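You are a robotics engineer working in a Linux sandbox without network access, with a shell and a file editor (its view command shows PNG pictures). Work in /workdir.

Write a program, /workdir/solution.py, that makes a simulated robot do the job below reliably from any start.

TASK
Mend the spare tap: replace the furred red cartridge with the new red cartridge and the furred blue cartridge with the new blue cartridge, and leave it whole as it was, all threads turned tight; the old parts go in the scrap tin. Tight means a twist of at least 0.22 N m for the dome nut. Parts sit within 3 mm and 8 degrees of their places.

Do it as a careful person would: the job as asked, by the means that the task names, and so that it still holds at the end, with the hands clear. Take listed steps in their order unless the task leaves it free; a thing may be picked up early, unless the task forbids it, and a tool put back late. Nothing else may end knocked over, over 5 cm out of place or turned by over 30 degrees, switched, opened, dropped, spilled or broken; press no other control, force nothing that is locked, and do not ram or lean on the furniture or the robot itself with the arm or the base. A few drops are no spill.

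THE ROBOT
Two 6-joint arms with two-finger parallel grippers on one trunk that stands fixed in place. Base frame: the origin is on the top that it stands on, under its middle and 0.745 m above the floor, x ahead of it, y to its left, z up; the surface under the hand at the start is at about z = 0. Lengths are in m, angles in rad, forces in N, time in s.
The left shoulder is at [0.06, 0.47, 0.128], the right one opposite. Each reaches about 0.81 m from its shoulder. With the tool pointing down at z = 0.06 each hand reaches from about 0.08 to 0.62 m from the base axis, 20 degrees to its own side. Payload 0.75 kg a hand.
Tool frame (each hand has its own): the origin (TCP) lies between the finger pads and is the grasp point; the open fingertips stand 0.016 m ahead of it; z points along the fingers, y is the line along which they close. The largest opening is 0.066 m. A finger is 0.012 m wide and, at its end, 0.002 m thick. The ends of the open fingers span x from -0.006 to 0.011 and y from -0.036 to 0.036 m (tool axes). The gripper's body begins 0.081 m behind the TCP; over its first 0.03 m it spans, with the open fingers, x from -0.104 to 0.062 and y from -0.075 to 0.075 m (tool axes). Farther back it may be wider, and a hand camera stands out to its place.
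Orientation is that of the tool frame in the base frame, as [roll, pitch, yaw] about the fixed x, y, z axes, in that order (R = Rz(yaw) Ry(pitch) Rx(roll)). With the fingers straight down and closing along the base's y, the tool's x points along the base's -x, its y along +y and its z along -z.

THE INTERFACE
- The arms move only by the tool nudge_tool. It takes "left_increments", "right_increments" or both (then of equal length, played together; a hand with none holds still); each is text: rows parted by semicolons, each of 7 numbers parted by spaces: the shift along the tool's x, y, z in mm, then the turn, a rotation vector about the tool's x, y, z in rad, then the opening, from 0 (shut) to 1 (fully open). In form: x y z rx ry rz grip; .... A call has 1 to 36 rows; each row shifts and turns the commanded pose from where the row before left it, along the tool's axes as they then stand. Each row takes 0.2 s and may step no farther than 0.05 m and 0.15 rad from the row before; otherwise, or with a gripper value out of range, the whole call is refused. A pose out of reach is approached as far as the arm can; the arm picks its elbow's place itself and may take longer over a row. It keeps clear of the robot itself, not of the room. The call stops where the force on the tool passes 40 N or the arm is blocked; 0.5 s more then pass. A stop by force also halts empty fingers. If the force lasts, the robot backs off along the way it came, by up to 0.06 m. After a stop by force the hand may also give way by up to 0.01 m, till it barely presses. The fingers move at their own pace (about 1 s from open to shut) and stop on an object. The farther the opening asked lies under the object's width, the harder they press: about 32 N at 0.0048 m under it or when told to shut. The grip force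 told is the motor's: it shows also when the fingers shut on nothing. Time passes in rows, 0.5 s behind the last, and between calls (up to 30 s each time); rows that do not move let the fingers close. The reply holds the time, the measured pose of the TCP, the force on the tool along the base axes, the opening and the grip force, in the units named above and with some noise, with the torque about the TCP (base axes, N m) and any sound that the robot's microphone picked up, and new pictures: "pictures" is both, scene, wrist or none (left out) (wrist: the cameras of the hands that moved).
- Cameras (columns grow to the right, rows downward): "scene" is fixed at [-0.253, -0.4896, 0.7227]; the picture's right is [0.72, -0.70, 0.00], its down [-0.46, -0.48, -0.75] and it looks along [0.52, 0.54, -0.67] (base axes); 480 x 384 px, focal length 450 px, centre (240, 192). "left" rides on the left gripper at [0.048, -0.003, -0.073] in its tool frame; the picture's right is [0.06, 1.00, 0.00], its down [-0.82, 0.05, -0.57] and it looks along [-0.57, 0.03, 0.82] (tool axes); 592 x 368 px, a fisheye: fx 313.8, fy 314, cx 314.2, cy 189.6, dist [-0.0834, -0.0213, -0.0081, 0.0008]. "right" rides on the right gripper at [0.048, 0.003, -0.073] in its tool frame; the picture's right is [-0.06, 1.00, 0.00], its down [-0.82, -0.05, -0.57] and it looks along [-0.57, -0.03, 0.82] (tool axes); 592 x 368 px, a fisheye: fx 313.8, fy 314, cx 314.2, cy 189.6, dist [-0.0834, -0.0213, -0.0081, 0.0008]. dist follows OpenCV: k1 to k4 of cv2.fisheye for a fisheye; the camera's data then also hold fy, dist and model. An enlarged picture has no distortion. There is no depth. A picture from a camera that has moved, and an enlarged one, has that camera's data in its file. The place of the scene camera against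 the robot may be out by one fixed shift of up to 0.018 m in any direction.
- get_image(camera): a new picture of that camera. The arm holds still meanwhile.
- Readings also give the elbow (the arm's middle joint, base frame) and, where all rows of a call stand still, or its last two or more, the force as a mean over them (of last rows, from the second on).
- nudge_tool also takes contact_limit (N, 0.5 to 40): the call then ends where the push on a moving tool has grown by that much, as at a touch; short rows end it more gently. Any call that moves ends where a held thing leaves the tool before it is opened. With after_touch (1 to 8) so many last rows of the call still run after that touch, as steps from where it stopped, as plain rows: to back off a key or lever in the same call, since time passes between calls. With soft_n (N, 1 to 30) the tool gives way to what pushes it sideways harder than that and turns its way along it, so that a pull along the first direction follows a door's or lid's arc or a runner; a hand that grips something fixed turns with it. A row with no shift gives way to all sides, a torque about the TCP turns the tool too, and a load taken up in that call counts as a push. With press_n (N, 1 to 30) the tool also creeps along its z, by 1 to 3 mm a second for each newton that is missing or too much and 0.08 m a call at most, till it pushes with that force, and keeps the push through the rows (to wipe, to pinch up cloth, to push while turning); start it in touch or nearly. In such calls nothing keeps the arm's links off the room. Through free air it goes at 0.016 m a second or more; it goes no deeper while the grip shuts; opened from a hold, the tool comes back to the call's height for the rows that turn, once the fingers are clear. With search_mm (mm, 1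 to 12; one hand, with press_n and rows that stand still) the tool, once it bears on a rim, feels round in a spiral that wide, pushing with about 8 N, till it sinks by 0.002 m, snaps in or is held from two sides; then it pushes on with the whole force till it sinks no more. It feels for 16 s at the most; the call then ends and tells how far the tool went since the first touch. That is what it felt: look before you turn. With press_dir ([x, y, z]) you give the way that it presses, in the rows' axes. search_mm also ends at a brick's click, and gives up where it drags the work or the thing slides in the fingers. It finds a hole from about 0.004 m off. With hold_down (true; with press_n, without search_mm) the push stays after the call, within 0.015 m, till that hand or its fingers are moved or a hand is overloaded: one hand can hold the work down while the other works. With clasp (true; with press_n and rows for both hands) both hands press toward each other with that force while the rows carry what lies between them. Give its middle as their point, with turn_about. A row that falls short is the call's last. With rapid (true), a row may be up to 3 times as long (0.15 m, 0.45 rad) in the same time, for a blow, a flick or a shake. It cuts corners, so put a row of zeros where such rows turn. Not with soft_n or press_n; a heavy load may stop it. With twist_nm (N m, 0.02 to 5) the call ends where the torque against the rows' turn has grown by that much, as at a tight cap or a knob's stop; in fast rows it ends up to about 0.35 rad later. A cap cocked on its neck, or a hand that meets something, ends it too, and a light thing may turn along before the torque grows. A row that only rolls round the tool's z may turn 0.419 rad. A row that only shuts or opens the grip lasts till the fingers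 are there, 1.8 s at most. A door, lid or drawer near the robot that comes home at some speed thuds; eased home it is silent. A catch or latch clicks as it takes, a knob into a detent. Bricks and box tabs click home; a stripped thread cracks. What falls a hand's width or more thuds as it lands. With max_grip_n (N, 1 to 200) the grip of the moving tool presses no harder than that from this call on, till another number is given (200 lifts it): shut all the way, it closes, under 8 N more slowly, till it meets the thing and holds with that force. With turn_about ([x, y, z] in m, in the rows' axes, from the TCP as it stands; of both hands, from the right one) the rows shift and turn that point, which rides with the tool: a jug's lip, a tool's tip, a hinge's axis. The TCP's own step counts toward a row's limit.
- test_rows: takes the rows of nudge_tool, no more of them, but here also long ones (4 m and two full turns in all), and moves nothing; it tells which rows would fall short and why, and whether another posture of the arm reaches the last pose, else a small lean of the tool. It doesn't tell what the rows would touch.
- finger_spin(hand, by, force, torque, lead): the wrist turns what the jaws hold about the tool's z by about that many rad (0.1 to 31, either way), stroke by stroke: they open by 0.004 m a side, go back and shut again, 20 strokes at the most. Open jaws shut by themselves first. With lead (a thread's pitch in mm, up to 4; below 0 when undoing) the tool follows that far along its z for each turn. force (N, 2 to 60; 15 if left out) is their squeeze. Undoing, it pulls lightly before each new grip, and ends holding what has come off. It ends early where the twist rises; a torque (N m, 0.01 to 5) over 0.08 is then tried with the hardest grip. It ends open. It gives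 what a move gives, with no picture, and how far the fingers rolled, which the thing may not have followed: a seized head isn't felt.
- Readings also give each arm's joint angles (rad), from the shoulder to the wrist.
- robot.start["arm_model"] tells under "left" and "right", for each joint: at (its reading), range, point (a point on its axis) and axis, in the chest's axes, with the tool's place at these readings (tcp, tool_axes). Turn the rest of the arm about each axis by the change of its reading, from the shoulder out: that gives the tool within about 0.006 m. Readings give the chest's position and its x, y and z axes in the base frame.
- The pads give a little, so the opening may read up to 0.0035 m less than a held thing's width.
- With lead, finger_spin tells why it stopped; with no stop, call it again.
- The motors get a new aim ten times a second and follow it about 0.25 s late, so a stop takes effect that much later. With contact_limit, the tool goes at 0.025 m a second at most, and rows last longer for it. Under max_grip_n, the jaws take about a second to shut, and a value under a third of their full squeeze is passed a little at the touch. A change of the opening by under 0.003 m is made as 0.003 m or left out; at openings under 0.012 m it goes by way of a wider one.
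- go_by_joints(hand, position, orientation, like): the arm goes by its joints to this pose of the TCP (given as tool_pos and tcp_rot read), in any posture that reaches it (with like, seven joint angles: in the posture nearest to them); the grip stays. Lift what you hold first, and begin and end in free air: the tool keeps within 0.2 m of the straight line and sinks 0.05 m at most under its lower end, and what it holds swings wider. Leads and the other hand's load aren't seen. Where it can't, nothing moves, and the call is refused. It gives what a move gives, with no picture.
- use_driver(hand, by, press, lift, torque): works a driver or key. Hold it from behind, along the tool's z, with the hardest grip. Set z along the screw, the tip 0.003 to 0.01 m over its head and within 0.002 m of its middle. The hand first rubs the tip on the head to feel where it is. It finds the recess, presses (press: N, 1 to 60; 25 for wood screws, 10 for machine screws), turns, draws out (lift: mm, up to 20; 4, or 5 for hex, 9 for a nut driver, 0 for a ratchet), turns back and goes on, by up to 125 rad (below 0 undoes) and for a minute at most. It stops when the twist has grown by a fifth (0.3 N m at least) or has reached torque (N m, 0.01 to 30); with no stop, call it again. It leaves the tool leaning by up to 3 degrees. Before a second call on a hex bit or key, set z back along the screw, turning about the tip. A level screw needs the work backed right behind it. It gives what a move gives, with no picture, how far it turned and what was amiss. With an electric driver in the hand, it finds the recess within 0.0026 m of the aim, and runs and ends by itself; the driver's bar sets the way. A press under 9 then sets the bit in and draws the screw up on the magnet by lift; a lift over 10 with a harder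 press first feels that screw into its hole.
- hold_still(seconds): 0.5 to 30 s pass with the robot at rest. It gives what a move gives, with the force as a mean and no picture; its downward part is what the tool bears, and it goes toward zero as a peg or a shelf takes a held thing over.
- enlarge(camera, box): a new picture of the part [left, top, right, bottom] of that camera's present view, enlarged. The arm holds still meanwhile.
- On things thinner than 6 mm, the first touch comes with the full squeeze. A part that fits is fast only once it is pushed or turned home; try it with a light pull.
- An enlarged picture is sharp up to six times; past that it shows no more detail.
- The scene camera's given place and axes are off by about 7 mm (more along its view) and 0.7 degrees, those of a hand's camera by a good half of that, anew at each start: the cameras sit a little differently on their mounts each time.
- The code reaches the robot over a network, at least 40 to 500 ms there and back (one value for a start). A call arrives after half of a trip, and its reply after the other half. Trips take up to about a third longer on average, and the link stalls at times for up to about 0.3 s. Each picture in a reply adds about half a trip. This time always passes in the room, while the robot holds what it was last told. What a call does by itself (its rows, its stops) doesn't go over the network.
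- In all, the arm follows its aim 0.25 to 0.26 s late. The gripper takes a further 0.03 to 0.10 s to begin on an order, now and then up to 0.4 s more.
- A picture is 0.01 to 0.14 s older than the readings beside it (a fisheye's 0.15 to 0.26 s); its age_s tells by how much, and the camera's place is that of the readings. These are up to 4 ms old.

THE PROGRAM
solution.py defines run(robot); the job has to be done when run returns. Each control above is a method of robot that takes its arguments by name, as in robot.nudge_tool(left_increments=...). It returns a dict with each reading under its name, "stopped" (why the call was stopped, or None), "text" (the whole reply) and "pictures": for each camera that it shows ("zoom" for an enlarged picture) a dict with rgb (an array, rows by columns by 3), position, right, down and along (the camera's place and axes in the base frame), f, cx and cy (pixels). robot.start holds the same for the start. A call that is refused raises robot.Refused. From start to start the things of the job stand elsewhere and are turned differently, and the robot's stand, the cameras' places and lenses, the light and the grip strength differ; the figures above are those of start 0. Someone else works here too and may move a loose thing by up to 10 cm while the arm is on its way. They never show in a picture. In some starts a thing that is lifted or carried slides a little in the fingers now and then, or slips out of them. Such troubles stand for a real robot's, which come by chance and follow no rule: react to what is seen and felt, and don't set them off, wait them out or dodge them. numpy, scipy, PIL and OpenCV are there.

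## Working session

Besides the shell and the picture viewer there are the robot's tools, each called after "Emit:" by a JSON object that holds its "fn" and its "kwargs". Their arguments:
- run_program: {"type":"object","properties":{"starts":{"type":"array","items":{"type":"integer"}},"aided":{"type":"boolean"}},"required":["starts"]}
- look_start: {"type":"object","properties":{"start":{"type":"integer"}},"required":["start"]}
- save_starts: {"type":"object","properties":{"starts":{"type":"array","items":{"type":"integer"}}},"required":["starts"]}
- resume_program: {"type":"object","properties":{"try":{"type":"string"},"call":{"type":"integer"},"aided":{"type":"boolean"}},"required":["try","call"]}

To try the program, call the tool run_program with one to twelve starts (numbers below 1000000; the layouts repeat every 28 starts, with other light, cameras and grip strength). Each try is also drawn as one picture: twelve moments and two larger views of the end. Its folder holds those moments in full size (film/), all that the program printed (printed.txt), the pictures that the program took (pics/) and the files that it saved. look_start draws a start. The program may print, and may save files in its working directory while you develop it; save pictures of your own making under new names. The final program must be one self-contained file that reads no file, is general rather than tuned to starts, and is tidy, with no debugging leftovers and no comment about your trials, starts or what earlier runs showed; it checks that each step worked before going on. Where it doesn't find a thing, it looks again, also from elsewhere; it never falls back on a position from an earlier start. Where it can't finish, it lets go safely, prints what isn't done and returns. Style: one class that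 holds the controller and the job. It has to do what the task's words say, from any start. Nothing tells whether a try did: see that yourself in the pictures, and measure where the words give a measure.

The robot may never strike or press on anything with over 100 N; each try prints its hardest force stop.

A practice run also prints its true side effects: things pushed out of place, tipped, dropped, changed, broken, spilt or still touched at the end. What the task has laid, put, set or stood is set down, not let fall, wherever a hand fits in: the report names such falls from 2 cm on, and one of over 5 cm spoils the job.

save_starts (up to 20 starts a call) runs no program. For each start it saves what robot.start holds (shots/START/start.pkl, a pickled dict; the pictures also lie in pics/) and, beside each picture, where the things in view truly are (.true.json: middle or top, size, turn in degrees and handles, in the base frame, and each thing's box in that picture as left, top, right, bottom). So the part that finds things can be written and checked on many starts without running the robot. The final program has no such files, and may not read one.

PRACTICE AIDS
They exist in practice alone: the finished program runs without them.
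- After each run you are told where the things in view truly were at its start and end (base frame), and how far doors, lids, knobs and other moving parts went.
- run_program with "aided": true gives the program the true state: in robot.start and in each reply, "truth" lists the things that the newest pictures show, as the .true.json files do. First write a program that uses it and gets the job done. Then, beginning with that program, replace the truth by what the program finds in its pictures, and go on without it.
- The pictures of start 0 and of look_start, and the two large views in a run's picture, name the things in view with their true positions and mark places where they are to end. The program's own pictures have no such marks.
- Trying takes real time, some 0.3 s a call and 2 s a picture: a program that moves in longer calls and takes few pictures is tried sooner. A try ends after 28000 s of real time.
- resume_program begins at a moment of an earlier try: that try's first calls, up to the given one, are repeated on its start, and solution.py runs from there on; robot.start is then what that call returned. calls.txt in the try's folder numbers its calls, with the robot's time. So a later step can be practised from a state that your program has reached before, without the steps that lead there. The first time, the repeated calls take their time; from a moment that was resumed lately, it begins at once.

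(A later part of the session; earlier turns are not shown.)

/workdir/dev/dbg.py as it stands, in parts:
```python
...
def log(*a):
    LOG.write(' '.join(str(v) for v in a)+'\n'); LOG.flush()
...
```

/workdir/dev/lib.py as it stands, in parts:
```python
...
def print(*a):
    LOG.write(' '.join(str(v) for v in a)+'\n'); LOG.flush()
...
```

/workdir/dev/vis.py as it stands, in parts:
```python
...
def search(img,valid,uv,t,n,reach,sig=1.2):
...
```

```bash
cd /workdir && cat dev/dbg.py res.sh dev/x1.py tmp/ed.py tmp/st.py tmp/dry.py; ls; ls tries 2>/dev/null | tail -20
```

```text
import pickle as _pk, time as _time, traceback as _tb, copy as _copy
np.set_printoptions(precision=3, suppress=True, linewidth=200)
LOG=open('log.txt','w')
def log(*a):
    LOG.write(' '.join(str(v) for v in a)+'\n'); LOG.flush()
def _overlay(v,shape,pose):
    img=np.ascontiguousarray(v.picture['rgb'][:,:,::-1])
    px=v.pixels(shape.points@pose[1].T+pose[0])
    for sp in shape.spans: cv2.polylines(img,[cv2.convexHull(np.rint(px[sp]*16).astype(np.int32))],True,(0,255,255),1,cv2.LINE_AA,4)
    return img
def fmt(pose):
    p,A=pose; return f"{np.round(p*1000,1)} yaw={heading(A[:,0]):.1f} z={np.round(A[:,2]*57.3,1)}"
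class Counter:
    def __init__(s,robot,start=None): s.r=robot; s.n=0; s.truth=None; s.start=start or robot.start; s.Refused=robot.Refused
    def __getattr__(s,k):
        f=getattr(s.r,k)
        def g(**kw):
            s.n+=1; rep=f(**kw); s.last=rep
            if rep.get('truth'): s.truth=rep['truth']
            ex=[l for l in rep['text'].split('\n') if l.startswith(('heard','stopped'))]
            if ex: log('        | call',s.n,*[e[:70] for e in ex],repr(rep.get('heard')))
            return rep
        return g
class Dev(TapMender):
    t=0; shots=0; O=None; evid=()
    def read(s,rep):
        if 'time_s' in rep: s.t=rep['time_s']
        return super().read(rep)
    def say(s,*a): log(f"[{s.robot.n} t={s.t:.0f}]",*a)
    def show(s,a,tag=''):
        p,R=s.pose(a); e=np.degrees(Rotation.from_matrix(R@np.diag([-1.,1,-1])).as_euler('xyz'))
        s.say(f"{tag:10s} {a.name[0]} p={np.round(p*1000,1)} e={np.round(e,1)} F={a.force} Mz={a.moment[2]} gap={a.gap*1000:.1f} gf={a.squeeze}")
    def true(s,name):
        T=getattr(s.robot,'truth',None)
        if not T: return
        if s.O is None:
            s.O=np.array([t for t in s.robot.start['truth'] if t['name']=='green work board'][0]['centre'])*[1,1,0]+[.03,0,0]
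        for x in T:
            if x['name']==name or ('dome' in name and 'dome' in x['name']): log('        T',x['name'],np.round((np.array(x['centre'])-s.O)*1000),'yaw',wrap(x['yaw']-90),'tilt',x.get('tilt'))
    def close_up(s,arm,part,pose,radius=0.05):
        r=super().close_up(arm,part,pose,radius); s.evid=list(s.evid)+[r]; return r
    def picture(s,tag,part,pose):
        for v,sg in s.evid:
            s.shots+=1; name=f"v{s.shots:02d}_{tag}"
            cv2.imwrite(name+'.jpg',_overlay(v,part.shape,pose))
            _pk.dump(dict(picture=v.picture,place=v.place,axes=v.axes,tool=v.tool,tool_axes=v.tool_axes,gap=v.gap,joints=v.joints,arm=v.arm.name,white=v.arm.white,pose=pose,name=part.name),open(name+'.pkl','wb'))
        if s.evid:
            s.say('  seen',tag,s.shots,part.name,'mid',np.round((pose[0]+pose[1]@part.shape.middle)*1000,1),fmt(pose),'agree',[round(float(x),2) for x in s.agreement(s.evid,part.shape,pose)]); s.true(part.name)
        s.evid=()
    def inspect(s,part):
        s.evid=(); r=super().inspect(part); s.picture('insp',part,part.pose); return r
    def look_in_hand(s,arm):
        s.evid=(); b=arm.load.pose; r=super().look_in_hand(arm); s.say('  in hand',fmt(b),'->',fmt(arm.load.pose)); s.picture('hand',arm.load,compose(s.pose(arm),arm.load.pose)); return r
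    def refine(s,evidence,shape,pose,*a,**k):
        r=super().refine(evidence,shape,pose,*a,**k)
        if getattr(s,'taking',None):
            part=s.taking; s.taking=None; s.say('  moved by',np.round((r[0]-pose[0])*1000,1)); s.picture('take',part,r)
        return r
    def take(s,arm,part,grip):
        s.evid=(); s.say('take',arm.name,part.name,fmt(compose(part.pose,grip))); s.taking=part
        try: return super().take(arm,part,grip)
        finally: s.taking=None
    def put_down(s,arm,pose,state='loose'):
        part=arm.load; s.say('put_down',arm.name,part.name,fmt(pose)); super().put_down(arm,pose,state); s.say('  put',fmt(part.pose))
    def shut_on(s,arm,part,*a):
        try: super().shut_on(arm,part,*a)
        finally: s.show(arm,'  shut')
    def drive(s,arm,place,axes,limit,**k):
        s.trace=[]; z0=s.pose(arm)[0]
        try: r=super().drive(arm,place,axes,limit,**k)
        finally: s.say('  drive',np.round(z0*1000,1),'to',np.round(place*1000,1),' '.join(s.trace)); s.trace=None
        s.show(arm,f'  short {r*1000:.1f}'); return r
    def push(s,arm,place,axes,force,slow=4):
        r=super().push(arm,place,axes,force,slow)
        if getattr(s,'trace',None) is None and force<-3.5: s.show(arm,f'  press {force}')
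        if getattr(s,'trace',None) is not None: p=s.pose(arm)[0]; s.trace.append(f"{abs(force):.0f}:{p[2]*1000:.1f}({np.linalg.norm((p-place)[:2])*1000:.1f},{arm.force[2]:.0f})")
        return r
    def settle(s,arm,place,axes,*a,**k):
        n=s.robot.n; r=super().settle(arm,place,axes,*a,**k)
        if s.robot.n-n>7 or r>.002: s.say(f'  settle {s.robot.n-n} calls miss {r*1000:.2f}')
        return r
    def roll(s,arm,angle,**k):
        r=super().roll(arm,angle,**k); s.show(arm,f'  roll {angle:.0f}'); return r
    def tighten(s,arm):
        n=s.robot.n; r=super().tighten(arm); s.show(arm,f'  tighten {r} {s.robot.n-n}'); return r
    def recheck_tap(s,arm):
        b=arm.errors.copy(); super().recheck_tap(arm); d=arm.errors-b; s.say('  tap moved',np.round(d[12:14]*1000,1),round(np.degrees(d[15]),2))
    def calibrate(s,a):
        super().calibrate(a); s.say(a.name,np.round(np.degrees(a.errors[:6]),1),np.round(a.errors[6:9]*1000,1),'play',np.round(np.degrees(a.play)*100),'fingers',s.fing)
        _pk.dump(dict(errors=a.errors,expected=a.expected,white=a.white,views=[(v.picture,v.joints,v.gap) for v in a.views]),open(a.name+'.pkl','wb'))
    def fit_errors(s,arm,outlines,*a,**k):
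        TapMender.fit_errors(arm,outlines,*a,**k)
        if len(outlines)>1: s.fing=[int(o.agreeing) for o in outlines[:2]]
    def candidates(s,part,views):
        r=super().candidates(part,views); s.say('candidates',part.name,[fmt(p) for p in r]); return r
    def find_tin(s,views):
        super().find_tin(views); s.true('scrap tin')
    def match_flat(s,*a):
        r=super().match_flat(*a); s.say('flat',fmt(r[:2]),round(r[2],2)); return r
    def audit(s,arm,tag):
        if not s.robot.start.get('truth'): return
        s.rest(); s.robot.get_image(camera=arm.name); s.robot.n; part=arm.load; pose=compose(s.pose(arm),part.pose); mid=pose[0]+pose[1]@part.shape.middle
        s.true('nothing')
        c=[x for x in s.robot.truth if x['name']==part.name or 'dome' in x['name'] and 'dome' in part.name]
        if not c: s.say('  AUDIT',tag,part.name,'not in view, gap',arm.gap); return
        x=min(c,key=lambda x:np.linalg.norm(np.array(x['centre'])-s.O-mid)); d=(np.array(x['centre'])-s.O-mid)@s.pose(arm)[1]*1000
        s.say('  AUDIT' if np.linalg.norm(d)>3.5 or abs(x.get('tilt',0)-np.degrees(np.arccos(min(pose[1][2,2],1))))>2.5 else '  audit',tag,part.name,np.round(d,1),'tilt',x.get('tilt'),round(np.degrees(np.arccos(min(pose[1][2,2],1)))),'gap',arm.gap)
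    def cross(s,arm,place,axes):
        super().cross(arm,place,axes)
        if arm.load: s.audit(arm,'carried')
    def recover(s):
        s.say('recover'); super().recover()
    def persist(s,step,*things):
        def wrapped(*t):
            try: return step(*t)
            except Trouble as e:
                s.say('TROUBLE',e); print('trouble at',s.robot.n,step.__name__,str(e)[:110]); s.evid=(); raise
        return super().persist(wrapped,*things)
    def work_through(s,steps):
        first=0
        if RESUME:
            first,n,arms,parts,s.furniture,s.O=_pk.load(open(RESUME,'rb'))
            for p,d in zip(s.parts,parts): p.__dict__.update(d)
            for a,d in zip(s.arms,arms): a.__dict__.update(d); a.load=next((p for p in s.parts if p.name==d['load']),None)
            s.robot.n=n; s.rest()
        def marked(k,name,step):
            def go(*t):
                if k not in s.done:
                    s.done.add(k); s.say('=====',k,name,f'cpu {_time.process_time():.0f}')
                    _pk.dump((k,s.robot.n,[{**{f:getattr(a,f) for f in ('errors','expected','play','slack','grip','white','aside','width')},'load':a.load and a.load.name} for a in s.arms],
                        [{f:getattr(p,f) for f in ('pose','state','sure')} for p in s.parts],s.furniture,s.O),open(f'step{k}.pkl','wb'))
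                return step(*t)
            go.__name__=f'{k} {name}'; return go
        s.done=set()
        super().work_through([(name,marked(k,name,step),*t) for k,(name,step,*t) in enumerate(steps)][first:LAST])
RESUME=None; LAST=None; START=None
def run(robot):
    start=_pk.load(open(START,'rb')) if START else None
    if not START: _pk.dump(robot.start,open('start.pkl','wb'))
    m=Dev(Counter(robot,start))
    try: m.mend()
    except Exception as e: log(_tb.format_exc()); print('CRASHED',repr(e)[:150])
#!/bin/sh
# res.sh RUN STEP [LAST]
R=/workdir/runs/$1
S=$R/start.pkl; [ -f $S ] || S=$(cat $R/start.txt)
echo "RESUME='$R/step$2.pkl'; START='$S'; LAST=${3:-None}; open('start.txt','w').write(START)" > /workdir/dev/res.py
cd /workdir && ./mk.sh dev/dbg.py dev/res.py; grep "===== $2 " $R/log.txt

def dump(m,names=('dome',)):
    m.look(m.left)
    for x in m.robot.truth:
        if any(n in x['name'] for n in names) and 'leaf' not in x['name'] and x['centre'][1]>-.05: print('  ',x['name'],x['centre'],x['yaw'],x.get('tilt'))
def experiment(m):
    a=m.left; nut=m.parts[1]
    m.jaws(a,FULL_GAP); m.rise(a,.03)
    axes=downward(0); m.jaws(a,NUT.opening); m.come_over(a,.175,axes)
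    m.grip_on_valve(a,nut,NUT.seat+NUT.grip+.0045,axes); dump(m)
    p,R=m.pose(a)
    s=m.drive(a,m.valve(a,p[2]+.008),R,limit=6); print('pull',s); dump(m)
    if s<.002:
        s=m.drive(a,p-.003*UP,R,limit=4); print('down again',s); dump(m)
    for ang in (-30,60,-30,-30,-30,-30):
        print(ang,str(m.roll(a,ang,twist_nm=.25,slow=3))[:50],a.gap,m.pose(a)[0]*1000,a.moment); dump(m)
    p,R=m.pose(a)
    s=m.drive(a,m.valve(a,p[2]+.008),R,limit=6); print('pull',s); dump(m)
TapMender.work_through=lambda s,steps: experiment(s)
import glob as _g
def sub(*a,n=1):
    old,new=a[-2:]
    fs=[x for x in sorted(_g.glob('/workdir/src/*.py'))+['/workdir/dev/dbg.py'] if old in open(x).read()]
    if not fs: print('NOT FOUND:',old[:80]); return
    s=open(fs[0]).read()
    if s.count(old)!=n: print('COUNT',s.count(old),fs[0],old[:80]); return
    open(fs[0],'w').write(s.replace(old,new))
exec(open('/workdir/tmp/v0.py').read())
def fmt(pose):
    p,A=pose; return f"{np.round(p*1000,1)} yaw={heading(A[:,0]):.1f} z={np.round(A[:,2]*57.3,1)}"
class R2:
    def __init__(s,run): s.start=pickle.load(open(f'/workdir/runs/{run}/start.pkl','rb'))
def state(run,k,cls=TapMender):
    m=cls(R2(run) if cls is TapMender else run); m.work_through=lambda steps: None; m.mend()
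    first,n,arms,parts,m.furniture,m.O=pickle.load(open(f'/workdir/runs/{run}/step{k}.pkl','rb'))
    for p,d in zip(m.parts,parts): p.__dict__.update(d)
    for a,d in zip(m.arms,arms): a.__dict__.update(d); a.load=next((p for p in m.parts if p.name==d['load']),None)
    return m
exec(open('/workdir/tmp/off.py').read())
import time
def fmt(pose):
    p,A=pose; return f"{np.round(p*1000).astype(int)} yaw={heading(A[:,0]):.0f} z={np.round(A[:,2]*57.3).astype(int)}"
def truth(n):
    T={}
    for f in glob.glob(f'/workdir/shots/{n}/pics/*true.json'):
        J=json.load(open(f))
        for t in (J if isinstance(J,list) else J['things']): T[t['name']]=t
    return T
class Dry(TapMender):
    verbose=False
    def __init__(s,n,seed=0,moves=0):
        super().__init__(Rb(n)); s.T=truth(n); s.rng=np.random.default_rng(seed+1000*n); s.trouble=[]; s.takes=0; s.moves=moves; s.notes=[]; s.minroom=1
        s.O=np.array(s.T['green work board']['centre'])*[1,1,0]+[.03,0,0]
    def say(s,*a):
        s.notes.append(' '.join(map(str,a)))
        if s.verbose: print(*a)
    def find_tap(s):
        for a in s.arms: a.errors[12:15]=s.O; a.errors[:6]=np.radians(s.rng.normal(0,[.1,.4,.4,2,1,2])); a.expected=a.errors.copy()
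    def calibrate(s,arm):
        side=arm.side
        s.travel(arm, np.array([0.02, 0.35 * side, 0.2]), downward(90 * side, -22))
        for y, height, yaw in ((0.16, 0.24, -90), (0.09, 0.26, 0), (0.09, 0.175, 0), (0.09, 0.175, 80),(0.09, 0.175, -90), (0.09, 0.175, -170), (0.2, 0.125, -100)):
            s.move(arm, s.within_reach(arm, [0, y * side, height], downward(yaw * side)))
    def take_stock(s):
        s.furniture['tin']=block((0,.228,0),(*TIN,TIN_RIM))
        L=s.T.get('spare tap leaflet',dict(centre=s.O+[.27,0,0],yaw=-90)); lean=turn([0,LEAFLET_LEAN,0]); axes=upright(L['yaw']+90); place=(np.array(L['centre'])-s.O)*[1,1,0]-axes[:,0]*.0965
        s.furniture["leaflet"] = block(place + axes @ lean @ [0.1, 0, 0.065], (0.1, LEAFLET_HALF + 0.01, 0.265),0.0, axes @ lean)
        for p in s.parts:
            if p.state=='lost':
                t=s.T.get(p.name)
                if t is None: s.say('unknown',p.name); t=dict(centre=s.O+[.09,-.05,.04],yaw=0,tilt=0)
                A=upright(t['yaw']-90)
                if t['tilt']>30: A=upright(wrap(t['yaw']+90,180)*(abs(t['tilt']-64)>1))@turn([0,np.radians(min(t['tilt'],180-t['tilt'])),0])@upright(s.rng.choice([90,-90]))
                p.pose=np.array(t['centre'])-s.O-A@p.shape.middle,A; p.state='loose'; s.say(p.name,fmt(p.pose))
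    def follow(s,arm,path,*a,**k):
        arm.aside=False; arm.joints=path[-1]; 
    def jaws(s,arm,gap,force=200): arm.gap=gap
    def shut_on(s,arm,part,width,more=0): arm.gap=width
    def rest(s,*a): pass
    def look(s,*a,**k): return None
    def close_up(s,*a,**k): return None
    def find_tin(s,v): pass
    def recheck_tap(s,a): pass
    def agreement(s,*a): return np.ones(2)
    def refine(s,ev,shape,pose,*a,**k): return pose[0]+s.rng.normal(0,.001,3)*[1,1,0],upright(s.rng.normal(0,2))@pose[1]
    def fit_anyhow(s,ev,shape,mark,r): return s.now.pose
    def inspect(s,part): s.now=part; return super().inspect(part)
    def look_in_hand(s,arm):
        p=arm.load; p.pose=p.pose[0]+s.rng.normal(0,.001,3)*[1,0,1],turn([0,s.rng.normal(0,.02)*(p.shape is CARTRIDGE),0])@p.pose[1]
    def settle(s,arm,place,axes,*a,**k): s.push(arm,place,axes,0)
    def drive(s,arm,place,axes,limit,**k):
        short={4:.012,8:.008}.get(limit,0)
        if limit==4 and abs(abs(place[1])-.09)<.008 and abs(place[0])<.005: short=.004
        s.push(arm,place+short*UP,axes,0); return short
    def unscrew(s,arm,nut): s.roll(arm,-STROKE); assert s.leeway(arm,arm.joints)>0
    def screw_on(s,arm,tool): s.let_go(arm,'fitted')
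    def press_on(s,arm,tool): s.let_go(arm,'fitted'); s.move(arm,(s.valve(arm,.18),tool[1]))
    def find(s,part):
        if part.state=='loose' and s.inspect(part): return
        raise Trouble('cannot inspect '+part.name+fmt(part.pose))
    def disturb(s,part):
        for _ in range(200):
            d=s.rng.uniform(.02,.1)*upright(s.rng.uniform(0,360))[:,0]; A=upright(s.rng.uniform(-40,40))@part.pose[1]; P=part.pose[0]+d
            mid=P+A@part.shape.middle; P[2]=s.floor(mid)-(part.shape.points@A[2]).min()
            if s.floor(mid)<.01 and s.room(s.left,P[None]+.02*UP,A[None],part.shape.points,0,[part.name]).min()>.005:
                part.pose=P,A; part.sure=False; s.say('MOVED',part.name,fmt(part.pose)); return
    def take(s,arm,part,grip):
        if s.rng.random()<s.moves and part.name not in s.trouble:
            s.disturb(part); s.trouble.append(part.name); raise Trouble('moved')
        s.takes+=1; s.say('take',arm.name,part.name,fmt(compose(part.pose,grip))); super().take(arm,part,grip)
    def put_down(s,arm,pose,state='loose'):
        s.say('put',arm.name,arm.load.name,fmt(pose)); super().put_down(arm,pose,state)
    def persist(s,step,*things):
        def wrapped(*t):
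            try: return step(*t)
            except Trouble as e:
                if str(e)!='moved': s.say('TROUBLE',step.__name__,e); s.bad.append(f'{step.__name__}: {e}')
                raise
        return super().persist(wrapped,*things)
def go(n,seed=0,moves=0,verbose=False,cls=Dry):
    t0=time.time(); m=cls(n,seed,moves); m.bad=[]; m.verbose=verbose; m.mend()
    ok=all(p.state==('scrapped' if p.furred else 'fitted') for p in m.parts)
    print(n,seed,'ok' if ok else 'FAILED',m.O[:2],'takes',m.takes,f'{time.time()-t0:.0f}s',m.bad[:3],flush=True)
    if not ok and not verbose: print('\n'.join('      '+l for l in m.notes if l.startswith('MOVED'))[-200:])
    return m
if __name__=='__main__':
    np.set_printoptions(precision=3)
    ns=eval(sys.argv[1]); 
    for n in ns: go(n,int(sys.argv[2]),float(sys.argv[3]),len(ns)==1)
__pycache__
dev
log.txt
mk.sh
pics
res.sh
runs
shots
solution.py
src
start0
tmp
```

```bash
cd /workdir && cat src/20_calib.py src/25_survey.py; ls runs | tail -20
```

```text
    # ------------------------------------------------------------------ pictures

    def look(self, arm, around=None, radius=0.05, fresh=True):
        """A picture from a hand at rest, enlarged around a place if one is given."""
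        if fresh:
            self.rest()
        if around is None:
            picture = self.robot.get_image(camera=arm.name)["pictures"][arm.name]
        else:
            whole = self.view(arm, arm.lens)
            middle = whole.pixels(np.asarray(around))
            half = arm.lens["f"] * radius / np.linalg.norm(around - whole.place)
            size = np.array(arm.lens["rgb"].shape[1::-1])
            half = np.clip(half, 30, size[1] / 2 - 1)
            middle = np.clip(middle, half, size - half)
            box = [int(v) for v in (*(middle - half), *(middle + half))]
            picture = self.robot.enlarge(camera=arm.name, box=box)["pictures"]["zoom"]
        return self.view(arm, picture)

    def view(self, arm, picture, joints=None, errors=None):
        """A hand camera's picture with the camera's true pose in the tap's frame."""
        joints = arm.joints if joints is None else joints
        tool, tool_axes = self.pose(arm, joints, errors)
        place, axes = self.mount(arm, errors)
        place, axes = tool + tool_axes @ place, tool_axes @ axes
        return SimpleNamespace(arm=arm, picture=picture, joints=joints, gap=arm.gap, place=place, axes=axes,
                               tool=tool, tool_axes=tool_axes,
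                               pixels=lambda points: project(picture, (points - place) @ axes))

    @staticmethod
    def unhidden(picture):
        """Mask of the pixels that show neither the black robot nor the rim of the lens."""
        value = cv2.GaussianBlur(picture["rgb"].max(2), (0, 0), 1)
        dark = (value < 0.27 * np.percentile(value, 85)).astype(np.uint8)
        mask = 1 - cv2.dilate(cv2.morphologyEx(dark, cv2.MORPH_OPEN, np.ones((7, 7))), np.ones((9, 9)))
        mask[:4] = mask[-4:] = mask[:, :4] = mask[:, -4:] = 0
        if "dist" in picture:
            rows, columns = np.indices(mask.shape)
            mask[np.hypot(columns - picture["cx"], rows - picture["cy"]) > 0.89 * picture["f"]] = 0
        return mask

    @staticmethod
    def greenness(picture):
        red, green, blue = np.moveaxis(cv2.GaussianBlur(picture["rgb"].astype(np.float32), (0, 0), 0.8), -1, 0)
        return green - 0.92 * red - 1.5 * np.maximum(blue - 1.2 * green, 0)

    @staticmethod
    def tint(picture, colour):
        """How red or how blue each pixel is."""
        red, green, blue = np.moveaxis(cv2.GaussianBlur(picture["rgb"].astype(np.float32), (0, 0), 0.8), -1, 0)
        return red - 1.5 * green if colour == "red" else blue - 0.7 * red - 0.4 * green

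    # ------------------------------------------------------------------ calibration

    def find_board(self, shots):
        """Origin, yaw and score of the tap's frame from (picture, place, axes) in the base frame."""
        cell = 0.005
        x, y = np.meshgrid(np.arange(-0.25, 0.95, cell), np.arange(-0.7, 0.7, cell), indexing="ij")
        floor = np.stack([x, y, np.full_like(x, 0.02)], -1)
        votes = np.zeros(x.shape, np.float32)
        for picture, place, axes in shots:
            red, green, blue = np.moveaxis(cv2.GaussianBlur(picture["rgb"], (0, 0), 1).astype(np.float32), -1, 0)
            vote = np.clip(10 * (green / (red + 1) - 1.05), -1, 1) * self.unhidden(picture)
            points = (floor - place) @ axes
            votes += sample(vote, project(picture, points)) * (points[..., 2] > 0.02)
        votes = np.clip(votes, -1, 1)
        u, v = np.meshgrid(*[np.arange(-76, 77) * cell] * 2, indexing="ij")
        best = (-np.inf, None, None)
        for yaw in np.arange(-44.5, 45, 1.5):
            a, b, _ = np.moveaxis(np.stack([u, v, 0 * u], -1) @ upright(yaw), -1, 0)
            inside = lambda box, grow=0.0: ((a > box[0] - grow) & (a < box[1] + grow)
                                            & (b > box[2] - grow) & (b < box[3] + grow))
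            pattern = (2.0 * (inside(BOARD) & ~inside(SLAB)) - inside(BOARD, 0.04)).astype(np.float32)
            scores = cv2.matchTemplate(votes, pattern, cv2.TM_CCORR) / np.abs(pattern).sum()
            i, j = np.unravel_index(scores.argmax(), scores.shape)
            if scores[i, j] > best[0]:
                best = (scores[i, j], np.array([x[i + 76, j + 76], y[i + 76, j + 76], 0]), yaw)
        return best

    @staticmethod
    def fixture_edges(eye, boxes):
        """Points on the outlines of slab or board, their tangents, and the ways to the green."""
        points, tangents, greens = [], [], []
        for box in boxes:
            inwards = box is BOARD
            for k, bound in enumerate(box):
                across, along = np.eye(3)[k // 2], np.eye(3)[1 - k // 2]
                out = across * (1 if k % 2 else -1)
                height = BOARD_Z if inwards or (eye - bound * across) @ out > 0 else SLAB_Z
                spots = np.linspace(*box[2 - k // 2 * 2:4 - k // 2 * 2], 62 // (1 + k // 2))[1:-1]
                points.append(bound * across + spots[:, None] * along + height * UP)
                tangents += [along] * len(spots)
                greens += [-out if inwards else out] * len(spots)
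        return np.vstack(points), np.array(tangents), np.array(greens)

    @staticmethod
    def finger_edges(gap):
        """Points on the outlines of both fingers, their tangents, and the ways to the background."""
        points, tangents, outwards = [], [], []
        corners = FINGER + [0, gap / 2, 0]
        for side in (1, -1):
            for k, (first, last, count, out) in enumerate(((0.2, 0.92, 14, [1, 0, 1]), (0.2, 0.8, 8, [0, -1, 0]),
                                                           (0.08, 0.9, 22, [0, -1, 0]))):
                a, b = corners[k:k + 2] * [1, side, 1]
                points.append(a + np.linspace(first, last, count)[:, None] * (b - a))
                tangents += [unit(b - a)] * count
                outwards += [np.multiply(out, [1, side, 1])] * count
        return np.vstack(points), np.array(tangents), np.array(outwards, float)

    @staticmethod
    def circle_edges(centre, radius, count=24):
        """Points on a level circle, their tangents, and the ways to its middle."""
        angles = np.linspace(0, 2 * np.pi, count, endpoint=False)
        out = np.c_[np.cos(angles), np.sin(angles), 0 * angles]
        return centre + radius * out, np.cross(UP, out), -out

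    def finger_outline(self, view):
        """The fingers' outlines in a view, as something to fit the arm's errors to."""
        def to_pixels(errors):
            place, axes = self.mount(view.arm, errors)
            return lambda points: project(view.picture, (points - place) @ axes)

        image = cv2.GaussianBlur(view.picture["rgb"].mean(2).astype(np.float32), (0, 0), 0.8)
        return SimpleNamespace(to_pixels=to_pixels, edges=lambda: self.finger_edges(view.gap), image=image,
                               usable=np.ones(image.shape, np.uint8), settled=False)

    def tap_outlines(self, view, boxes=(SLAB, BOARD)):
        """The outlines of slab and board in a view, and that of the cap on the arm's own tap head."""
        arm = view.arm

        def now(errors=None):
            return self.view(arm, view.picture, view.joints, errors)

        common = dict(to_pixels=lambda errors: now(errors).pixels, usable=self.unhidden(view.picture),
                      settled=False)
        return [SimpleNamespace(edges=lambda: self.fixture_edges(now().place, boxes),
                                image=self.greenness(view.picture), **common),
                SimpleNamespace(edges=lambda: self.circle_edges(self.valve(arm, CAP_Z), CAP_RADIUS),
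                                image=self.tint(view.picture, arm.colour), **common)]

    @staticmethod
    def fit_errors(arm, outlines, reaches, expected, spread=ERROR_SPREAD):
        """Fits the arm's errors to outlines; new ones are sought within each reach (pixels) in turn."""
        def misses(errors, outline):
            return ((outline.to_pixels(errors)(outline.points) - outline.seen) * outline.normals).sum(1)

        def stacked(errors):
            return np.concatenate([misses(errors, outline) for outline in outlines])

        free = np.flatnonzero(spread)
        steps = np.diag(spread)[free]
        for reach in reaches:
            for outline in outlines:
                edges = outline.edges()
                pixels, normals = edge_normals(outline.to_pixels(arm.errors), *edges)
                seen, steepness = find_edges(outline.image, outline.usable, pixels, normals,
                                             min(reach, 5) if outline.settled else reach)
                good = steepness > 1.5
                outline.points, outline.seen, outline.normals = edges[0][good], seen[good], normals[good]
            for _ in range(4):
                miss = stacked(arm.errors)
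                slopes = np.array([stacked(arm.errors + 1e-4 * step) - miss for step in steps]).T * 1e4
                weighted = slopes.T / (max(reach / 5, 0.5) ** 2 + miss ** 2) / 4
                pull = weighted @ miss + (arm.errors - expected)[free] / spread[free]
                arm.errors = arm.errors - np.linalg.solve(weighted @ slopes + np.eye(len(free)), pull) @ steps
        for outline in outlines:
            outline.agreeing = np.sum(np.abs(misses(arm.errors, outline)) < 1.5)
            outline.settled = outline.agreeing > 0.7 * len(outline.points)

    @staticmethod
    def valve(arm, height=0.0):
        return np.array([0, VALVE_Y * arm.side, height])

    def find_tap(self):
        """Finds the board with the tap roughly, from the pictures at hand or from further ones."""
        pictures = list(self.robot.start["pictures"].values())
        for spot in (None, (0.22, 0.2), (0.16, 0.3), (0.3, 0.15)):
            if spot:
                for arm in self.arms:
                    self.move(arm, ([spot[0], spot[1] * arm.side, 0.32], downward(-60 * arm.side)))
                    pictures.append(self.look(arm).picture)
                pictures.append(self.robot.get_image(camera="scene")["pictures"]["scene"])
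            score, origin, yaw = self.find_board([(p, p["position"], self.picture_axes(p)) for p in pictures])
            if score > (0.2 if spot else 0.33):
                for arm in self.arms:
                    arm.expected[12:] = arm.errors[12:] = [*origin, np.radians(yaw)]
                return
        raise Trouble("the tap was not found")

    def calibrate(self, arm):
        """Learns the arm's errors from its fingers' outlines and from views of its own valve."""
        side, outlines = arm.side, []
        arm.errors, arm.views = arm.expected.copy(), []
        self.travel(arm, np.array([0.02 + 0.015 * self.attempt, 0.35 * side, 0.2]), downward(90 * side, -22))
        for gap in (0.02, FULL_GAP):
            self.jaws(arm, gap)
            outlines.append(self.finger_outline(self.look(arm, self.pose(arm)[0], 0.041)))
        self.fit_errors(arm, outlines, [50, 25, 10, 4], arm.expected)
        if min(outline.agreeing for outline in outlines) < 55:
            raise Trouble(f"the {arm.name} camera does not show the fingers clearly")
        for y, height, yaw in ((0.16, 0.24, -90), (0.09, 0.26, 0), (0.09, 0.175, 0), (0.09, 0.175, 80),
                               (0.09, 0.175, -90), (0.09, 0.175, -170), (0.2, 0.125, -100)):
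            self.move(arm, self.within_reach(arm, [0, y * side, height + 0.01 * self.attempt], downward(yaw * side)))
            view = self.look(arm)
            if not arm.views:
                self.lock_on(view, outlines)
            edges, cap = self.tap_outlines(view)
            outlines += [edges, cap]
            self.fit_errors(arm, outlines, [14, 8, 4], arm.expected)
            arm.views.append(view)
            if len(arm.views) in (2, 3) and not (edges.settled and cap.agreeing >= 14):
                raise Trouble(f"the {arm.name} camera's pictures do not fit the tap")
            if len(arm.views) == 5:
                self.measure_play(arm)
        self.fit_errors(arm, outlines, [4, 3], arm.expected)
        arm.views = [self.view(arm, view.picture, view.joints) for view in arm.views]
        self.balance(arm)

    def lock_on(self, view, fingers):
        """Fits the arm's errors to a first view, trying each nearby spot of its colour as the tap head's cap."""
        arm = view.arm
        top = self.valve(arm, CAP_Z)
        size = np.pi * (CAP_RADIUS * arm.lens["f"] / np.linalg.norm(top - view.place)) ** 2
        brightness = cv2.GaussianBlur(view.picture["rgb"], (0, 0), 1).max(2)
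        mask = self.tint(view.picture, arm.colour) > 0.17 * brightness + 4
        _, _, stats, middles = cv2.connectedComponentsWithStats(mask.astype(np.uint8))
        lines = sight_lines(view.picture, middles[np.abs(stats[:, 4] / size - 0.9) < 0.75]) @ view.axes.T
        shifts = view.place + lines * (CAP_Z - view.place[2]) / lines[:, 2:] - top
        start, fits = arm.errors, []
        for shift in [*lattice([0], (0, -0.035, 0.035), [0]), *shifts[np.linalg.norm(shifts, axis=1) < 0.1]]:
            arm.errors = start + np.r_[np.zeros(12), turn(start[15] * UP) @ shift, 0]
            edges, cap = self.tap_outlines(view)
            self.fit_errors(arm, fingers + [edges, cap], [24, 20, 14, 8, 4], arm.expected)
            fits.append((edges.agreeing + 8 * cap.agreeing, arm.errors))
        arm.errors = max(fits, key=lambda fit: fit[0])[1]

    def balance(self, arm):
        """Learns from the slab's pale flecks what white looks like to the arm's camera."""
        flecks = lattice((-0.052, -0.045, 0.045, 0.052), np.arange(-0.12, 0.12, 0.002), [SLAB_Z])
        colours = []
        for view in arm.views:
            pixels = view.pixels(flecks)
            pixels = pixels[sample(self.unhidden(view.picture), pixels, 0) > 0].astype(int)
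            colours.append(view.picture["rgb"][pixels[:, 1], pixels[:, 0]])
        colours = np.vstack(colours).astype(float)
        level = colours.mean(1)
        arm.white = np.median(colours[level > np.percentile(level, 75)], 0)

    def recheck_tap(self, arm):
        """Measures anew where the tap stands, since working on it can shift it."""
        before, spread = arm.errors.copy(), np.r_[np.zeros(12), 0.003, 0.003, 0, 0.006]
        for reaches in ([8, 4], [40, 24, 14, 8, 4]):
            outlines = self.tap_outlines(self.look(arm), [SLAB])[:1]
            self.fit_errors(arm, outlines, reaches, before, spread * reaches[0] / 8)
            if outlines[0].settled and outlines[0].agreeing > 20:
                return
            arm.errors = before.copy()
        raise Trouble("the tap is not where it was")

031_start48
031_start51
031_start52
031_start58
031_start65
031_start71
032_start100
032_start101
032_start102
032_start103
032_start104
032_start105
032_start106
032_start107
032_start108
032_start109
032_start110
032_start111
033_start102
034_start102
```

```bash
cd /workdir && grep -n -A40 "===== 6 " runs/032_start102/log.txt | cut -c1-260 | head -70; echo; grep -A200 "===== 15 " runs/032_start110/log.txt | grep -v "^        \|drive\|short\|settle" | cut -c1-220 | head -70
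```

```text
34:[147 t=295] ===== 6 taking off the hot dome nut cpu 35
35-[151 t=305]   tap moved [0.9 0.2] -0.03
36-[155 t=313]   shut     l p=[-0.3 90.2 87.6] e=[ -0.   -0.  152.2] F=[ 1.  -2.3 -0.1] Mz=-0.03 gap=46.0 gf=33.3
37-[157 t=322]   roll -300 l p=[-0.6 90.2 88.9] e=[-0.1 -0.1 92. ] F=[-0.5 -0.3 -0.6] Mz=-0.07 gap=46.0 gf=32.8
38-[163 t=337]   shut     l p=[-0.8 90.2 88.2] e=[ -0.   -0.4 152.1] F=[  5.7 -10.3  -0.3] Mz=0.02 gap=46.0 gf=32.8
39-[165 t=346]   roll -300 l p=[-0.6 90.7 89. ] e=[ 0.2 -0.2 91.7] F=[ 2.2 -3.7 -1.1] Mz=-0.06 gap=46.0 gf=32.6
40-[171 t=361]   shut     l p=[-0.4 89.9 89.7] e=[  0.5   0.2 152.2] F=[  9.2 -15.3   0.2] Mz=0.05 gap=46.0 gf=32.9
41-[173 t=370]   roll -300 l p=[-0.5 90.3 90.9] e=[-0.2  0.6 91.8] F=[ 4.6 -9.5  0.8] Mz=-0.02 gap=46.0 gf=32.3
42-[178 t=384]   shut     l p=[-0.2 90.2 90.8] e=[ -0.   0. 152.] F=[-6.5 10.3 -0.1] Mz=0.03 gap=46.0 gf=32.9
43-[180 t=392]   roll -300 l p=[-0.  89.8 91.6] e=[-0.  -0.1 91.7] F=[-4.3  6.1  0.1] Mz=-0.03 gap=46.0 gf=32.7
44-[187 t=404]   drive [-0.  89.8 91.6] to [ 0.  90.  99.6] 0:93.1(0.2,-8) 0:94.9(0.9,-6) 0:96.6(0.7,-7) 0:98.5(0.6,-8) 0:98.5(0.6,-8) 2:101.4(1.0,-4)
45-[187 t=404]   short -1.8 l p=[  1.1  89.7 101.4] e=[-0.2  0.1 91.7] F=[ 2.7 -3.2 -4.7] Mz=0.03 gap=46.0 gf=33.1
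46-        | call 207 stopped in row 5 (left hand): the held thing left the tool; the comman None
47-[208 t=440]   drive [  1.1  89.7 101.4] to [  0.   90.  151.5] 0:102.0(0.3,-8) 2:106.2(1.5,-7) 0:108.3(0.6,-0) 0:110.4(1.6,-5) 0:111.7(0.2,-7) 0:112.8(0.1,-9) 0:114.8(0.4,-8) 0:116.5(0.5,-8) 0:117.9(0.3,-8) 0:120.8(1.2,-4) 0:124.6(0.2,-7) 0:127.2(0.5,-7) 0:
48-[208 t=440]   short 1.6 l p=[  0.6  89.9 149.9] e=[-0.7  0.5 91.9] F=[ 1.  -2.1 -0.2] Mz=0.03 gap=0.0 gf=26.0
49-[209 t=441] TROUBLE the fingers slid off the hot dome nut
50-[209 t=441] recover
51-[218 t=459]   tap moved [-0.  -0.2] -0.04
52-[222 t=467]   shut     l p=[-0.2 90.2 87.4] e=[ -0.3   0.  152.3] F=[ 3.5 -5.7 -0.2] Mz=0.0 gap=47.4 gf=32.5
53-        | call 223 stopped in row 20 (left hand): the held thing left the tool; the comma None
54-[223 t=472]   roll -300 l p=[ -5.4 102.9  89.4] e=[  0.9   2.6 -48.4] F=[ 3.6 -4.4  6. ] Mz=0.04 gap=0.0 gf=23.8
55-[223 t=472] TROUBLE the left arm stopped in row 20 (left hand): the held thing left the tool; the commanded pose is now the measured one
56-[223 t=472] recover
57-[233 t=488]   tap moved [ 10.6 -16.5] -2.88
58-[239 t=499]   shut     l p=[ 0.2 90.  87.9] e=[  0.    0.5 152.3] F=[  8.6 -11.7  -0.1] Mz=-0.01 gap=47.4 gf=33.0
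59-        | call 240 stopped in row 16 (left hand): the held thing left the tool; the comma None
60-[240 t=503]   roll -300 l p=[  9.5 115.4  89.9] e=[  0.8   3.  -80.7] F=[ 4.3 -7.   3.1] Mz=0.02 gap=0.0 gf=25.4
61-[240 t=503] TROUBLE the left arm stopped in row 16 (left hand): the held thing left the tool; the commanded pose is now the measured one
62-[240 t=503] recover
63-[248 t=516]   tap moved [ 4.5 -1.5] -0.66
64-[259 t=535]   settle 10 calls miss 3.20
65-[260 t=536]   shut     l p=[-4.  87.6 81.6] e=[  0.   -0.5 155.3] F=[ 11.9 -14.2 -21.7] Mz=0.08 gap=44.7 gf=33.1
66-[262 t=545]   roll -300 l p=[ -5.9  79.4 116.9] e=[-1.3  4.  94.5] F=[  8.6 -12.3  -0.9] Mz=-0.07 gap=44.7 gf=32.9
67-[268 t=561]   shut     l p=[-0.  89.5 88.3] e=[  0.3   0.3 157.1] F=[ 4.1 -7.8  0.3] Mz=-0.03 gap=44.7 gf=32.6
68-[270 t=570]   roll -300 l p=[ 1.7 91.5 89.5] e=[-0.3  0.3 97.1] F=[ 1.9 -3.9 -1.3] Mz=-0.02 gap=40.9 gf=32.3
69-[277 t=586]   shut     l p=[ 0.4 89.9 90.2] e=[ -0.2  -0.2 156.6] F=[ 0.5  0.6 -0.6] Mz=-0.01 gap=45.0 gf=33.0
70-[279 t=595]   roll -300 l p=[ 0.3 88.2 93.2] e=[-0.1  0.3 95.9] F=[ 5.4 -9.1 -1.5] Mz=-0.04 gap=44.5 gf=31.5
71-[285 t=610]   shut     l p=[ 0.2 89.8 90.9] e=[  0.1  -0.3 156.3] F=[-2.7  5.4  0.3] Mz=-0.02 gap=43.7 gf=32.9
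72-[285 t=610] TROUBLE the fingers read 43.7 mm on the hot dome nut
73-[285 t=610] recover
74-[293 t=620]   tap moved [ 0.9 -5.1] -0.83

[653 t=1219] ===== 15 taking off the furred blue cartridge cpu 47
[657 t=1226]   tap moved [-0.5 -0.4] 0.07
[664 t=1236]   shut     r p=[ -0.7 -90.  122.4] e=[-0.2 -0.1 -0.1] F=[-4.6 -4.3  0.7] Mz=-0.05 gap=6.8 gf=30.0
[676 t=1254] ===== 16 scrapping the furred blue cartridge cpu 48
[676 t=1254] put_down right furred blue cartridge [  83.  -247.5    9. ] yaw=-0.4 z=[ 0.   0.  57.3]
[680 t=1267]   in hand [ 0.  -0.  59.4] yaw=-0.1 z=[ -0.    0.  -57.3] -> [-0.3  0.1 58.3] yaw=-0.1 z=[ -0.3  -0.1 -57.3]
[680 t=1267]   seen hand 19 furred blue cartridge mid [  83.4 -246.6   78. ] [  81.2 -246.1   47.2] yaw=-0.9 z=[ 0.3 -0.8 57.3] agree [0.33]
[690 t=1282]   put [  84.6 -246.8    9. ] yaw=-0.3 z=[-0.  -0.  57.3]
[690 t=1282] take right furred blue cartridge [  84.6 -246.8   68.2] yaw=-0.3 z=[-28.6   0.1 -49.6]
[694 t=1288]   moved by [-4.   0.6 -0. ]
[694 t=1288]   seen take 20 furred blue cartridge mid [  82.6 -246.2   39.9] [  80.6 -246.2    9. ] yaw=-0.9 z=[-0.  -0.  57.3] agree [0.46]
[697 t=1293]   shut     r p=[  82.2 -245.5   67.9] e=[  0.  -29.9 179.2] F=[-17.9  -5.5   0.3] Mz=-0.01 gap=11.9 gf=30.2
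[697 t=1293] TROUBLE the fingers read 11.9 mm on the furred blue cartridge
[697 t=1293] recover
[708 t=1318]   seen insp 22 furred blue cartridge mid [  82.9 -246.7   40.4] [  80.9 -246.7    9.5] yaw=-1.6 z=[ 0.   0.  57.3] agree [0.44, 0.38]
[708 t=1318] take right furred blue cartridge [  80.9 -246.7   68.7] yaw=-1.6 z=[-28.6   0.8 -49.6]
[713 t=1333]   moved by [0.3 0.8 0. ]
[713 t=1333]   seen take 23 furred blue cartridge mid [  83.2 -245.9   40.4] [  81.2 -245.9    9.5] yaw=-0.4 z=[ 0.   0.  57.3] agree [0.47]
[718 t=1341]   shut     r p=[  80.2 -245.2   68.3] e=[  0.3 -30.3 180. ] F=[ 8.4  3.3 -0.1] Mz=-0.01 gap=10.9 gf=30.2
[718 t=1341] TROUBLE the fingers read 10.9 mm on the furred blue cartridge
[718 t=1341] recover
[729 t=1366]   seen insp 25 furred blue cartridge mid [  82.9 -246.6   40.1] [  80.9 -246.6    9.2] yaw=-1.9 z=[ 0.   0.  57.3] agree [0.44, 0.44]
[729 t=1366] take right furred blue cartridge [  80.9 -246.6   68.4] yaw=-1.9 z=[-28.6   0.9 -49.6]
[734 t=1381]   moved by [-0.3  0.7  0. ]
[734 t=1381]   seen take 26 furred blue cartridge mid [  82.5 -245.8   40.1] [  80.5 -245.9    9.2] yaw=0.7 z=[ 0.   0.  57.3] agree [0.49]
[740 t=1390]   shut     r p=[  80.1 -246.3   69.6] e=[  -0.2  -29.8 -179.6] F=[9.3 3.2 0.6] Mz=0.02 gap=3.7 gf=30.5
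[740 t=1390] TROUBLE the fingers read 3.7 mm on the furred blue cartridge
[740 t=1390] recover
[751 t=1415]   seen insp 28 furred blue cartridge mid [  82.9 -246.9   40.3] [  80.9 -246.8    9.5] yaw=-1.2 z=[ 0.   0.  57.3] agree [0.43, 0.44]
[751 t=1415] take right furred blue cartridge [  80.9 -246.8   68.7] yaw=-1.2 z=[-28.6   0.6 -49.6]
[756 t=1431]   moved by [-0.   0.7  0. ]
[756 t=1431]   seen take 29 furred blue cartridge mid [  82.9 -246.1   40.3] [  80.9 -246.1    9.5] yaw=0.8 z=[ 0.   0.  57.3] agree [0.47]
[760 t=1437]   shut     r p=[  80.5 -245.7   67.3] e=[   0.1  -30.5 -178.9] F=[9.3 2.6 0.1] Mz=-0.06 gap=11.2 gf=30.3
[760 t=1437] TROUBLE the fingers read 11.2 mm on the furred blue cartridge
[760 t=1437] recover
[771 t=1462]   seen insp 31 furred blue cartridge mid [  82.9 -246.9   40.4] [  80.9 -246.9    9.5] yaw=0.2 z=[ 0.   0.  57.3] agree [0.44, 0.43]
[771 t=1462] take right furred blue cartridge [  80.9 -246.9   68.7] yaw=0.2 z=[-28.6  -0.1 -49.6]
[776 t=1478]   moved by [-0.3  0.3  0. ]
[776 t=1478]   seen take 32 furred blue cartridge mid [  82.6 -246.4   40.4] [  80.6 -246.6    9.5] yaw=5.0 z=[ 0.   0.  57.3] agree [0.48]
[781 t=1486]   shut     r p=[  81.1 -247.    68.1] e=[   0.2  -30.2 -175. ] F=[-3.7 -1.3 -0.6] Mz=-0.09 gap=11.6 gf=29.4
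[781 t=1486] TROUBLE the fingers read 11.6 mm on the furred blue cartridge
[781 t=1486] recover
[784 t=1489] recover
```

```bash
cd /workdir && cat > tmp/g1.py <<'EOF'
import glob,re
for f in sorted(glob.glob('runs/0[123]*/log.txt')):
    last=''
    for l in open(f):
        if 'moved by' in l: last=l.split('moved by')[1].strip()
        m=re.search(r'shut\s+(\w) p=\[(.*?)\] e=\[(.*?)\].*gap=([\d.]+)',l)
        if m:
            p=list(map(float,m[2].split())); e=list(map(float,m[3].split())); g=float(m[4])
            if abs(e[1])>8 and p[2]>50 and g<20: print(f.split('/')[1],m[1],p,e,g,last)
EOF
python3 tmp/g1.py; cat tmp/h1.py
```

```text
027_start2 r [-88.1, -193.6, 72.0] [0.8, -15.5, 7.2] 6.7 [0.3 0.5 0. ]
027_start4 r [-62.1, -238.0, 65.7] [0.3, -14.9, 39.7] 7.0 [-0.4  0.5  0. ]
028_start30 r [-88.4, -194.9, 66.8] [0.0, -15.2, 7.3] 6.8 [-0.1  0.4  0. ]
028_start34 l [88.8, 93.6, 67.1] [0.1, 29.9, 47.8] 6.7 [-0.3 -0.7  0. ]
028_start35 r [-104.0, -181.3, 66.6] [0.2, -15.5, -167.3] 6.8 [0.1 0.3 0. ]
028_start37 r [-96.0, -201.7, 66.0] [-0.2, -15.0, -9.5] 6.8 [ 0.4  0.4 -0. ]
028_start38 r [-75.1, -242.0, 67.9] [0.3, -14.6, 70.8] 6.9 [-0.1 -1.   0. ]
029_start30 r [-89.7, -196.1, 66.6] [0.5, -14.5, 96.6] 6.8 [-0.7 -0.8  0. ]
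029_start34 l [89.4, 93.4, 69.9] [-0.1, 14.9, 48.0] 7.0 [-0.2 -0.2  0. ]
029_start34 r [83.3, -249.3, 69.6] [0.2, -30.4, -0.9] 7.0 [-0.6 -1.  -0. ]
029_start35 r [-104.7, -181.1, 66.6] [0.4, -15.3, -166.9] 6.8 [-0.   0.3  0. ]
029_start37 r [-96.6, -200.6, 66.5] [-0.5, -15.1, -10.8] 6.8 [0.3 0.4 0. ]
029_start38 r [-76.1, -241.2, 66.8] [0.3, -14.9, 71.2] 6.9 [-0.6 -0.7  0. ]
029_start38 r [-140.7, -88.5, 69.9] [0.2, -14.4, 89.4] 6.9 [ 0.  -1.2 -0. ]
031_start41 r [-81.5, -190.9, 67.5] [-0.2, -14.6, 18.4] 6.7 [0.1 0.  0. ]
031_start41 r [4.3, -176.5, 67.1] [-0.5, 14.9, -46.2] 6.7 [-0.3  0.8  0. ]
031_start58 r [-88.5, -195.0, 67.7] [-0.5, -14.4, 8.3] 6.6 [0.1 0.7 0. ]
031_start65 r [-97.4, -203.4, 66.3] [-0.5, -14.7, -10.7] 7.0 [0.2 0.2 0. ]
032_start100 r [-117.9, -182.1, 66.2] [-0.0, -14.4, 46.2] 6.8 [-0.3 -0.6  0. ]
032_start101 r [-71.0, -213.5, 66.0] [0.1, -15.2, 101.9] 6.8 [-0.7 -0.7  0. ]
032_start105 r [-101.1, -197.3, 71.0] [0.4, -15.6, 42.2] 6.7 [-0.3 -0.5  0. ]
032_start106 r [-138.3, -216.1, 66.6] [0.1, -14.5, 69.5] 6.9 [-0.2 -0.2  0. ]
032_start110 l [99.6, 90.3, 69.6] [-0.0, 15.2, 103.5] 6.8 [-0.5  0.2  0. ]
032_start110 r [82.2, -245.5, 67.9] [0.0, -29.9, 179.2] 11.9 [-4.   0.6 -0. ]
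032_start110 r [80.2, -245.2, 68.3] [0.3, -30.3, 180.0] 10.9 [0.3 0.8 0. ]
032_start110 r [80.1, -246.3, 69.6] [-0.2, -29.8, -179.6] 3.7 [-0.3  0.7  0. ]
032_start110 r [80.5, -245.7, 67.3] [0.1, -30.5, -178.9] 11.2 [-0.   0.7  0. ]
032_start110 r [81.1, -247.0, 68.1] [0.2, -30.2, -175.0] 11.6 [-0.3  0.3  0. ]
exec(open('/workdir/tmp/st.py').read())
import re
ims=[]
for run,k in (('032_start103',20),('032_start107',30),('031_start47',22),('031_start52',20),('032_start110',16),('031_start51',24)):
    m=state(run,12); part=next(p for p in m.parts if p.name=='new blue cartridge')
    v=load(m,f'runs/{run}/v{k}_hand.pkl'); sg=m.signs(v,part); sg['metal']*=0; ev=[(v,sg)]
    tool=(v.tool,v.tool_axes); base=compose(invert(tool),v.pose); print(run,fmt(base)); ims.append(overlay(v,part.shape,*v.pose))
    for sw in (-.3,-.15,0,.15,.3):
        p=m.refine(ev,part.shape,compose((tool[0],tool[1]@turn([0,sw,0])),base),(0.002, 0.0003, 0.002),(0.006, 0, 0.03),24,*tool)
        print('   ',sw,fmt(compose(invert(tool),p)),round(m.support(ev,part.shape,p),2),m.agreement(ev,part.shape,p))
sheet(ims,3,400)
```

```bash
cd /workdir && ls runs/032_start110 | grep -v "^v\|^step" ; ls runs/032_start110/film | head -30; sed -n '/===== 16/,/693/p' runs/032_start110/log.txt | head -14 | cut -c1-300; head -5 runs/032_start110/log.txt
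```

```text
calls.txt
film
film.png
left.pkl
log.txt
pics
printed.txt
right.pkl
solution.py
start.pkl
00_0s.png
01_38s.png
02_89s.png
03_147s.png
04_236s.png
05_333s.png
06_518s.png
07_717s.png
08_889s.png
09_1041s.png
10_1290s.png
11_1493s.png
[676 t=1254] ===== 16 scrapping the furred blue cartridge cpu 48
[676 t=1254] put_down right furred blue cartridge [  83.  -247.5    9. ] yaw=-0.4 z=[ 0.   0.  57.3]
[680 t=1267]   in hand [ 0.  -0.  59.4] yaw=-0.1 z=[ -0.    0.  -57.3] -> [-0.3  0.1 58.3] yaw=-0.1 z=[ -0.3  -0.1 -57.3]
[680 t=1267]   seen hand 19 furred blue cartridge mid [  83.4 -246.6   78. ] [  81.2 -246.1   47.2] yaw=-0.9 z=[ 0.3 -0.8 57.3] agree [0.33]
[688 t=1279]   drive [  82.7 -247.9   79.7] to [  83.6 -247.5   55.3] 0:74.7(2.2,5) 0:69.2(2.6,5) 0:68.9(1.5,8) 2:68.6(1.1,17) 4:68.6(1.1,15)
[688 t=1279]   short 13.3 r p=[  84.5 -246.9   68.6] e=[ -0.2   0.4 179.6] F=[ 6.5  1.5 12.5] Mz=0.0 gap=6.8 gf=30.0
[690 t=1282]   put [  84.6 -246.8    9. ] yaw=-0.3 z=[-0.  -0.  57.3]
[690 t=1282] take right furred blue cartridge [  84.6 -246.8   68.2] yaw=-0.3 z=[-28.6   0.1 -49.6]
[694 t=1288]   moved by [-4.   0.6 -0. ]
[694 t=1288]   seen take 20 furred blue cartridge mid [  82.6 -246.2   39.9] [  80.6 -246.2    9. ] yaw=-0.9 z=[-0.  -0.  57.3] agree [0.46]
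[697 t=1293]   shut     r p=[  82.2 -245.5   67.9] e=[  0.  -29.9 179.2] F=[-17.9  -5.5   0.3] Mz=-0.01 gap=11.9 gf=30.2
[697 t=1293] TROUBLE the fingers read 11.9 mm on the furred blue cartridge
[697 t=1293] recover
[708 t=1318]   seen insp 22 furred blue cartridge mid [  82.9 -246.7   40.4] [  80.9 -246.7    9.5] yaw=-1.6 z=[ 0.   0.  57.3] agree [0.44, 0.38]
[0 t=0] ===== 0 finding the tap cpu 0
[0 t=0] ===== 1 calibrating the left arm cpu 1
[34 t=57] left [ 0.  -0.9  1.1 -3.7  0.4 -0.4] [-3.   2.5  6.2] play [ 19. 102.  56.   8.  10.  25.] fingers [88, 82]
[34 t=57] ===== 2 calibrating the right arm cpu 4
[68 t=115] right [ 0.1 -0.5  0.4 -0.6 -0.9  1. ] [ 1.4 -3.2  4.9] play [ 10. 106.  52.  21.  18.  17.] fingers [88, 85]
```

```bash
cd /workdir && cat > solution.py <<'EOF'
import cv2, numpy as np
def run(robot):
    r=robot.hold_still(seconds=.5)
    print(r['right_finger_gap'], r['right_tool_pos'])
    p=robot.enlarge(camera='right',box=[220,90,420,290])
    cv2.imwrite('z.png',p['pictures']['zoom']['rgb'][:,:,::-1])
    for t in p['truth']:
        if 'blue' in t['name'] or 'board' in t['name']: print(t['name'],t['centre'],t.get('tilt'))
EOF
sed -n '735,742p' runs/032_start110/calls.txt | cut -c1-150
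```

```text
735 1383.4 s nudge_tool
736 1384.8 s nudge_tool
737 1386.3 s nudge_tool
738 1387.7 s nudge_tool
739 1389.1 s nudge_tool
740 1390.5 s nudge_tool
741 1391.6 s hold_still
742 1392.7 s nudge_tool
```

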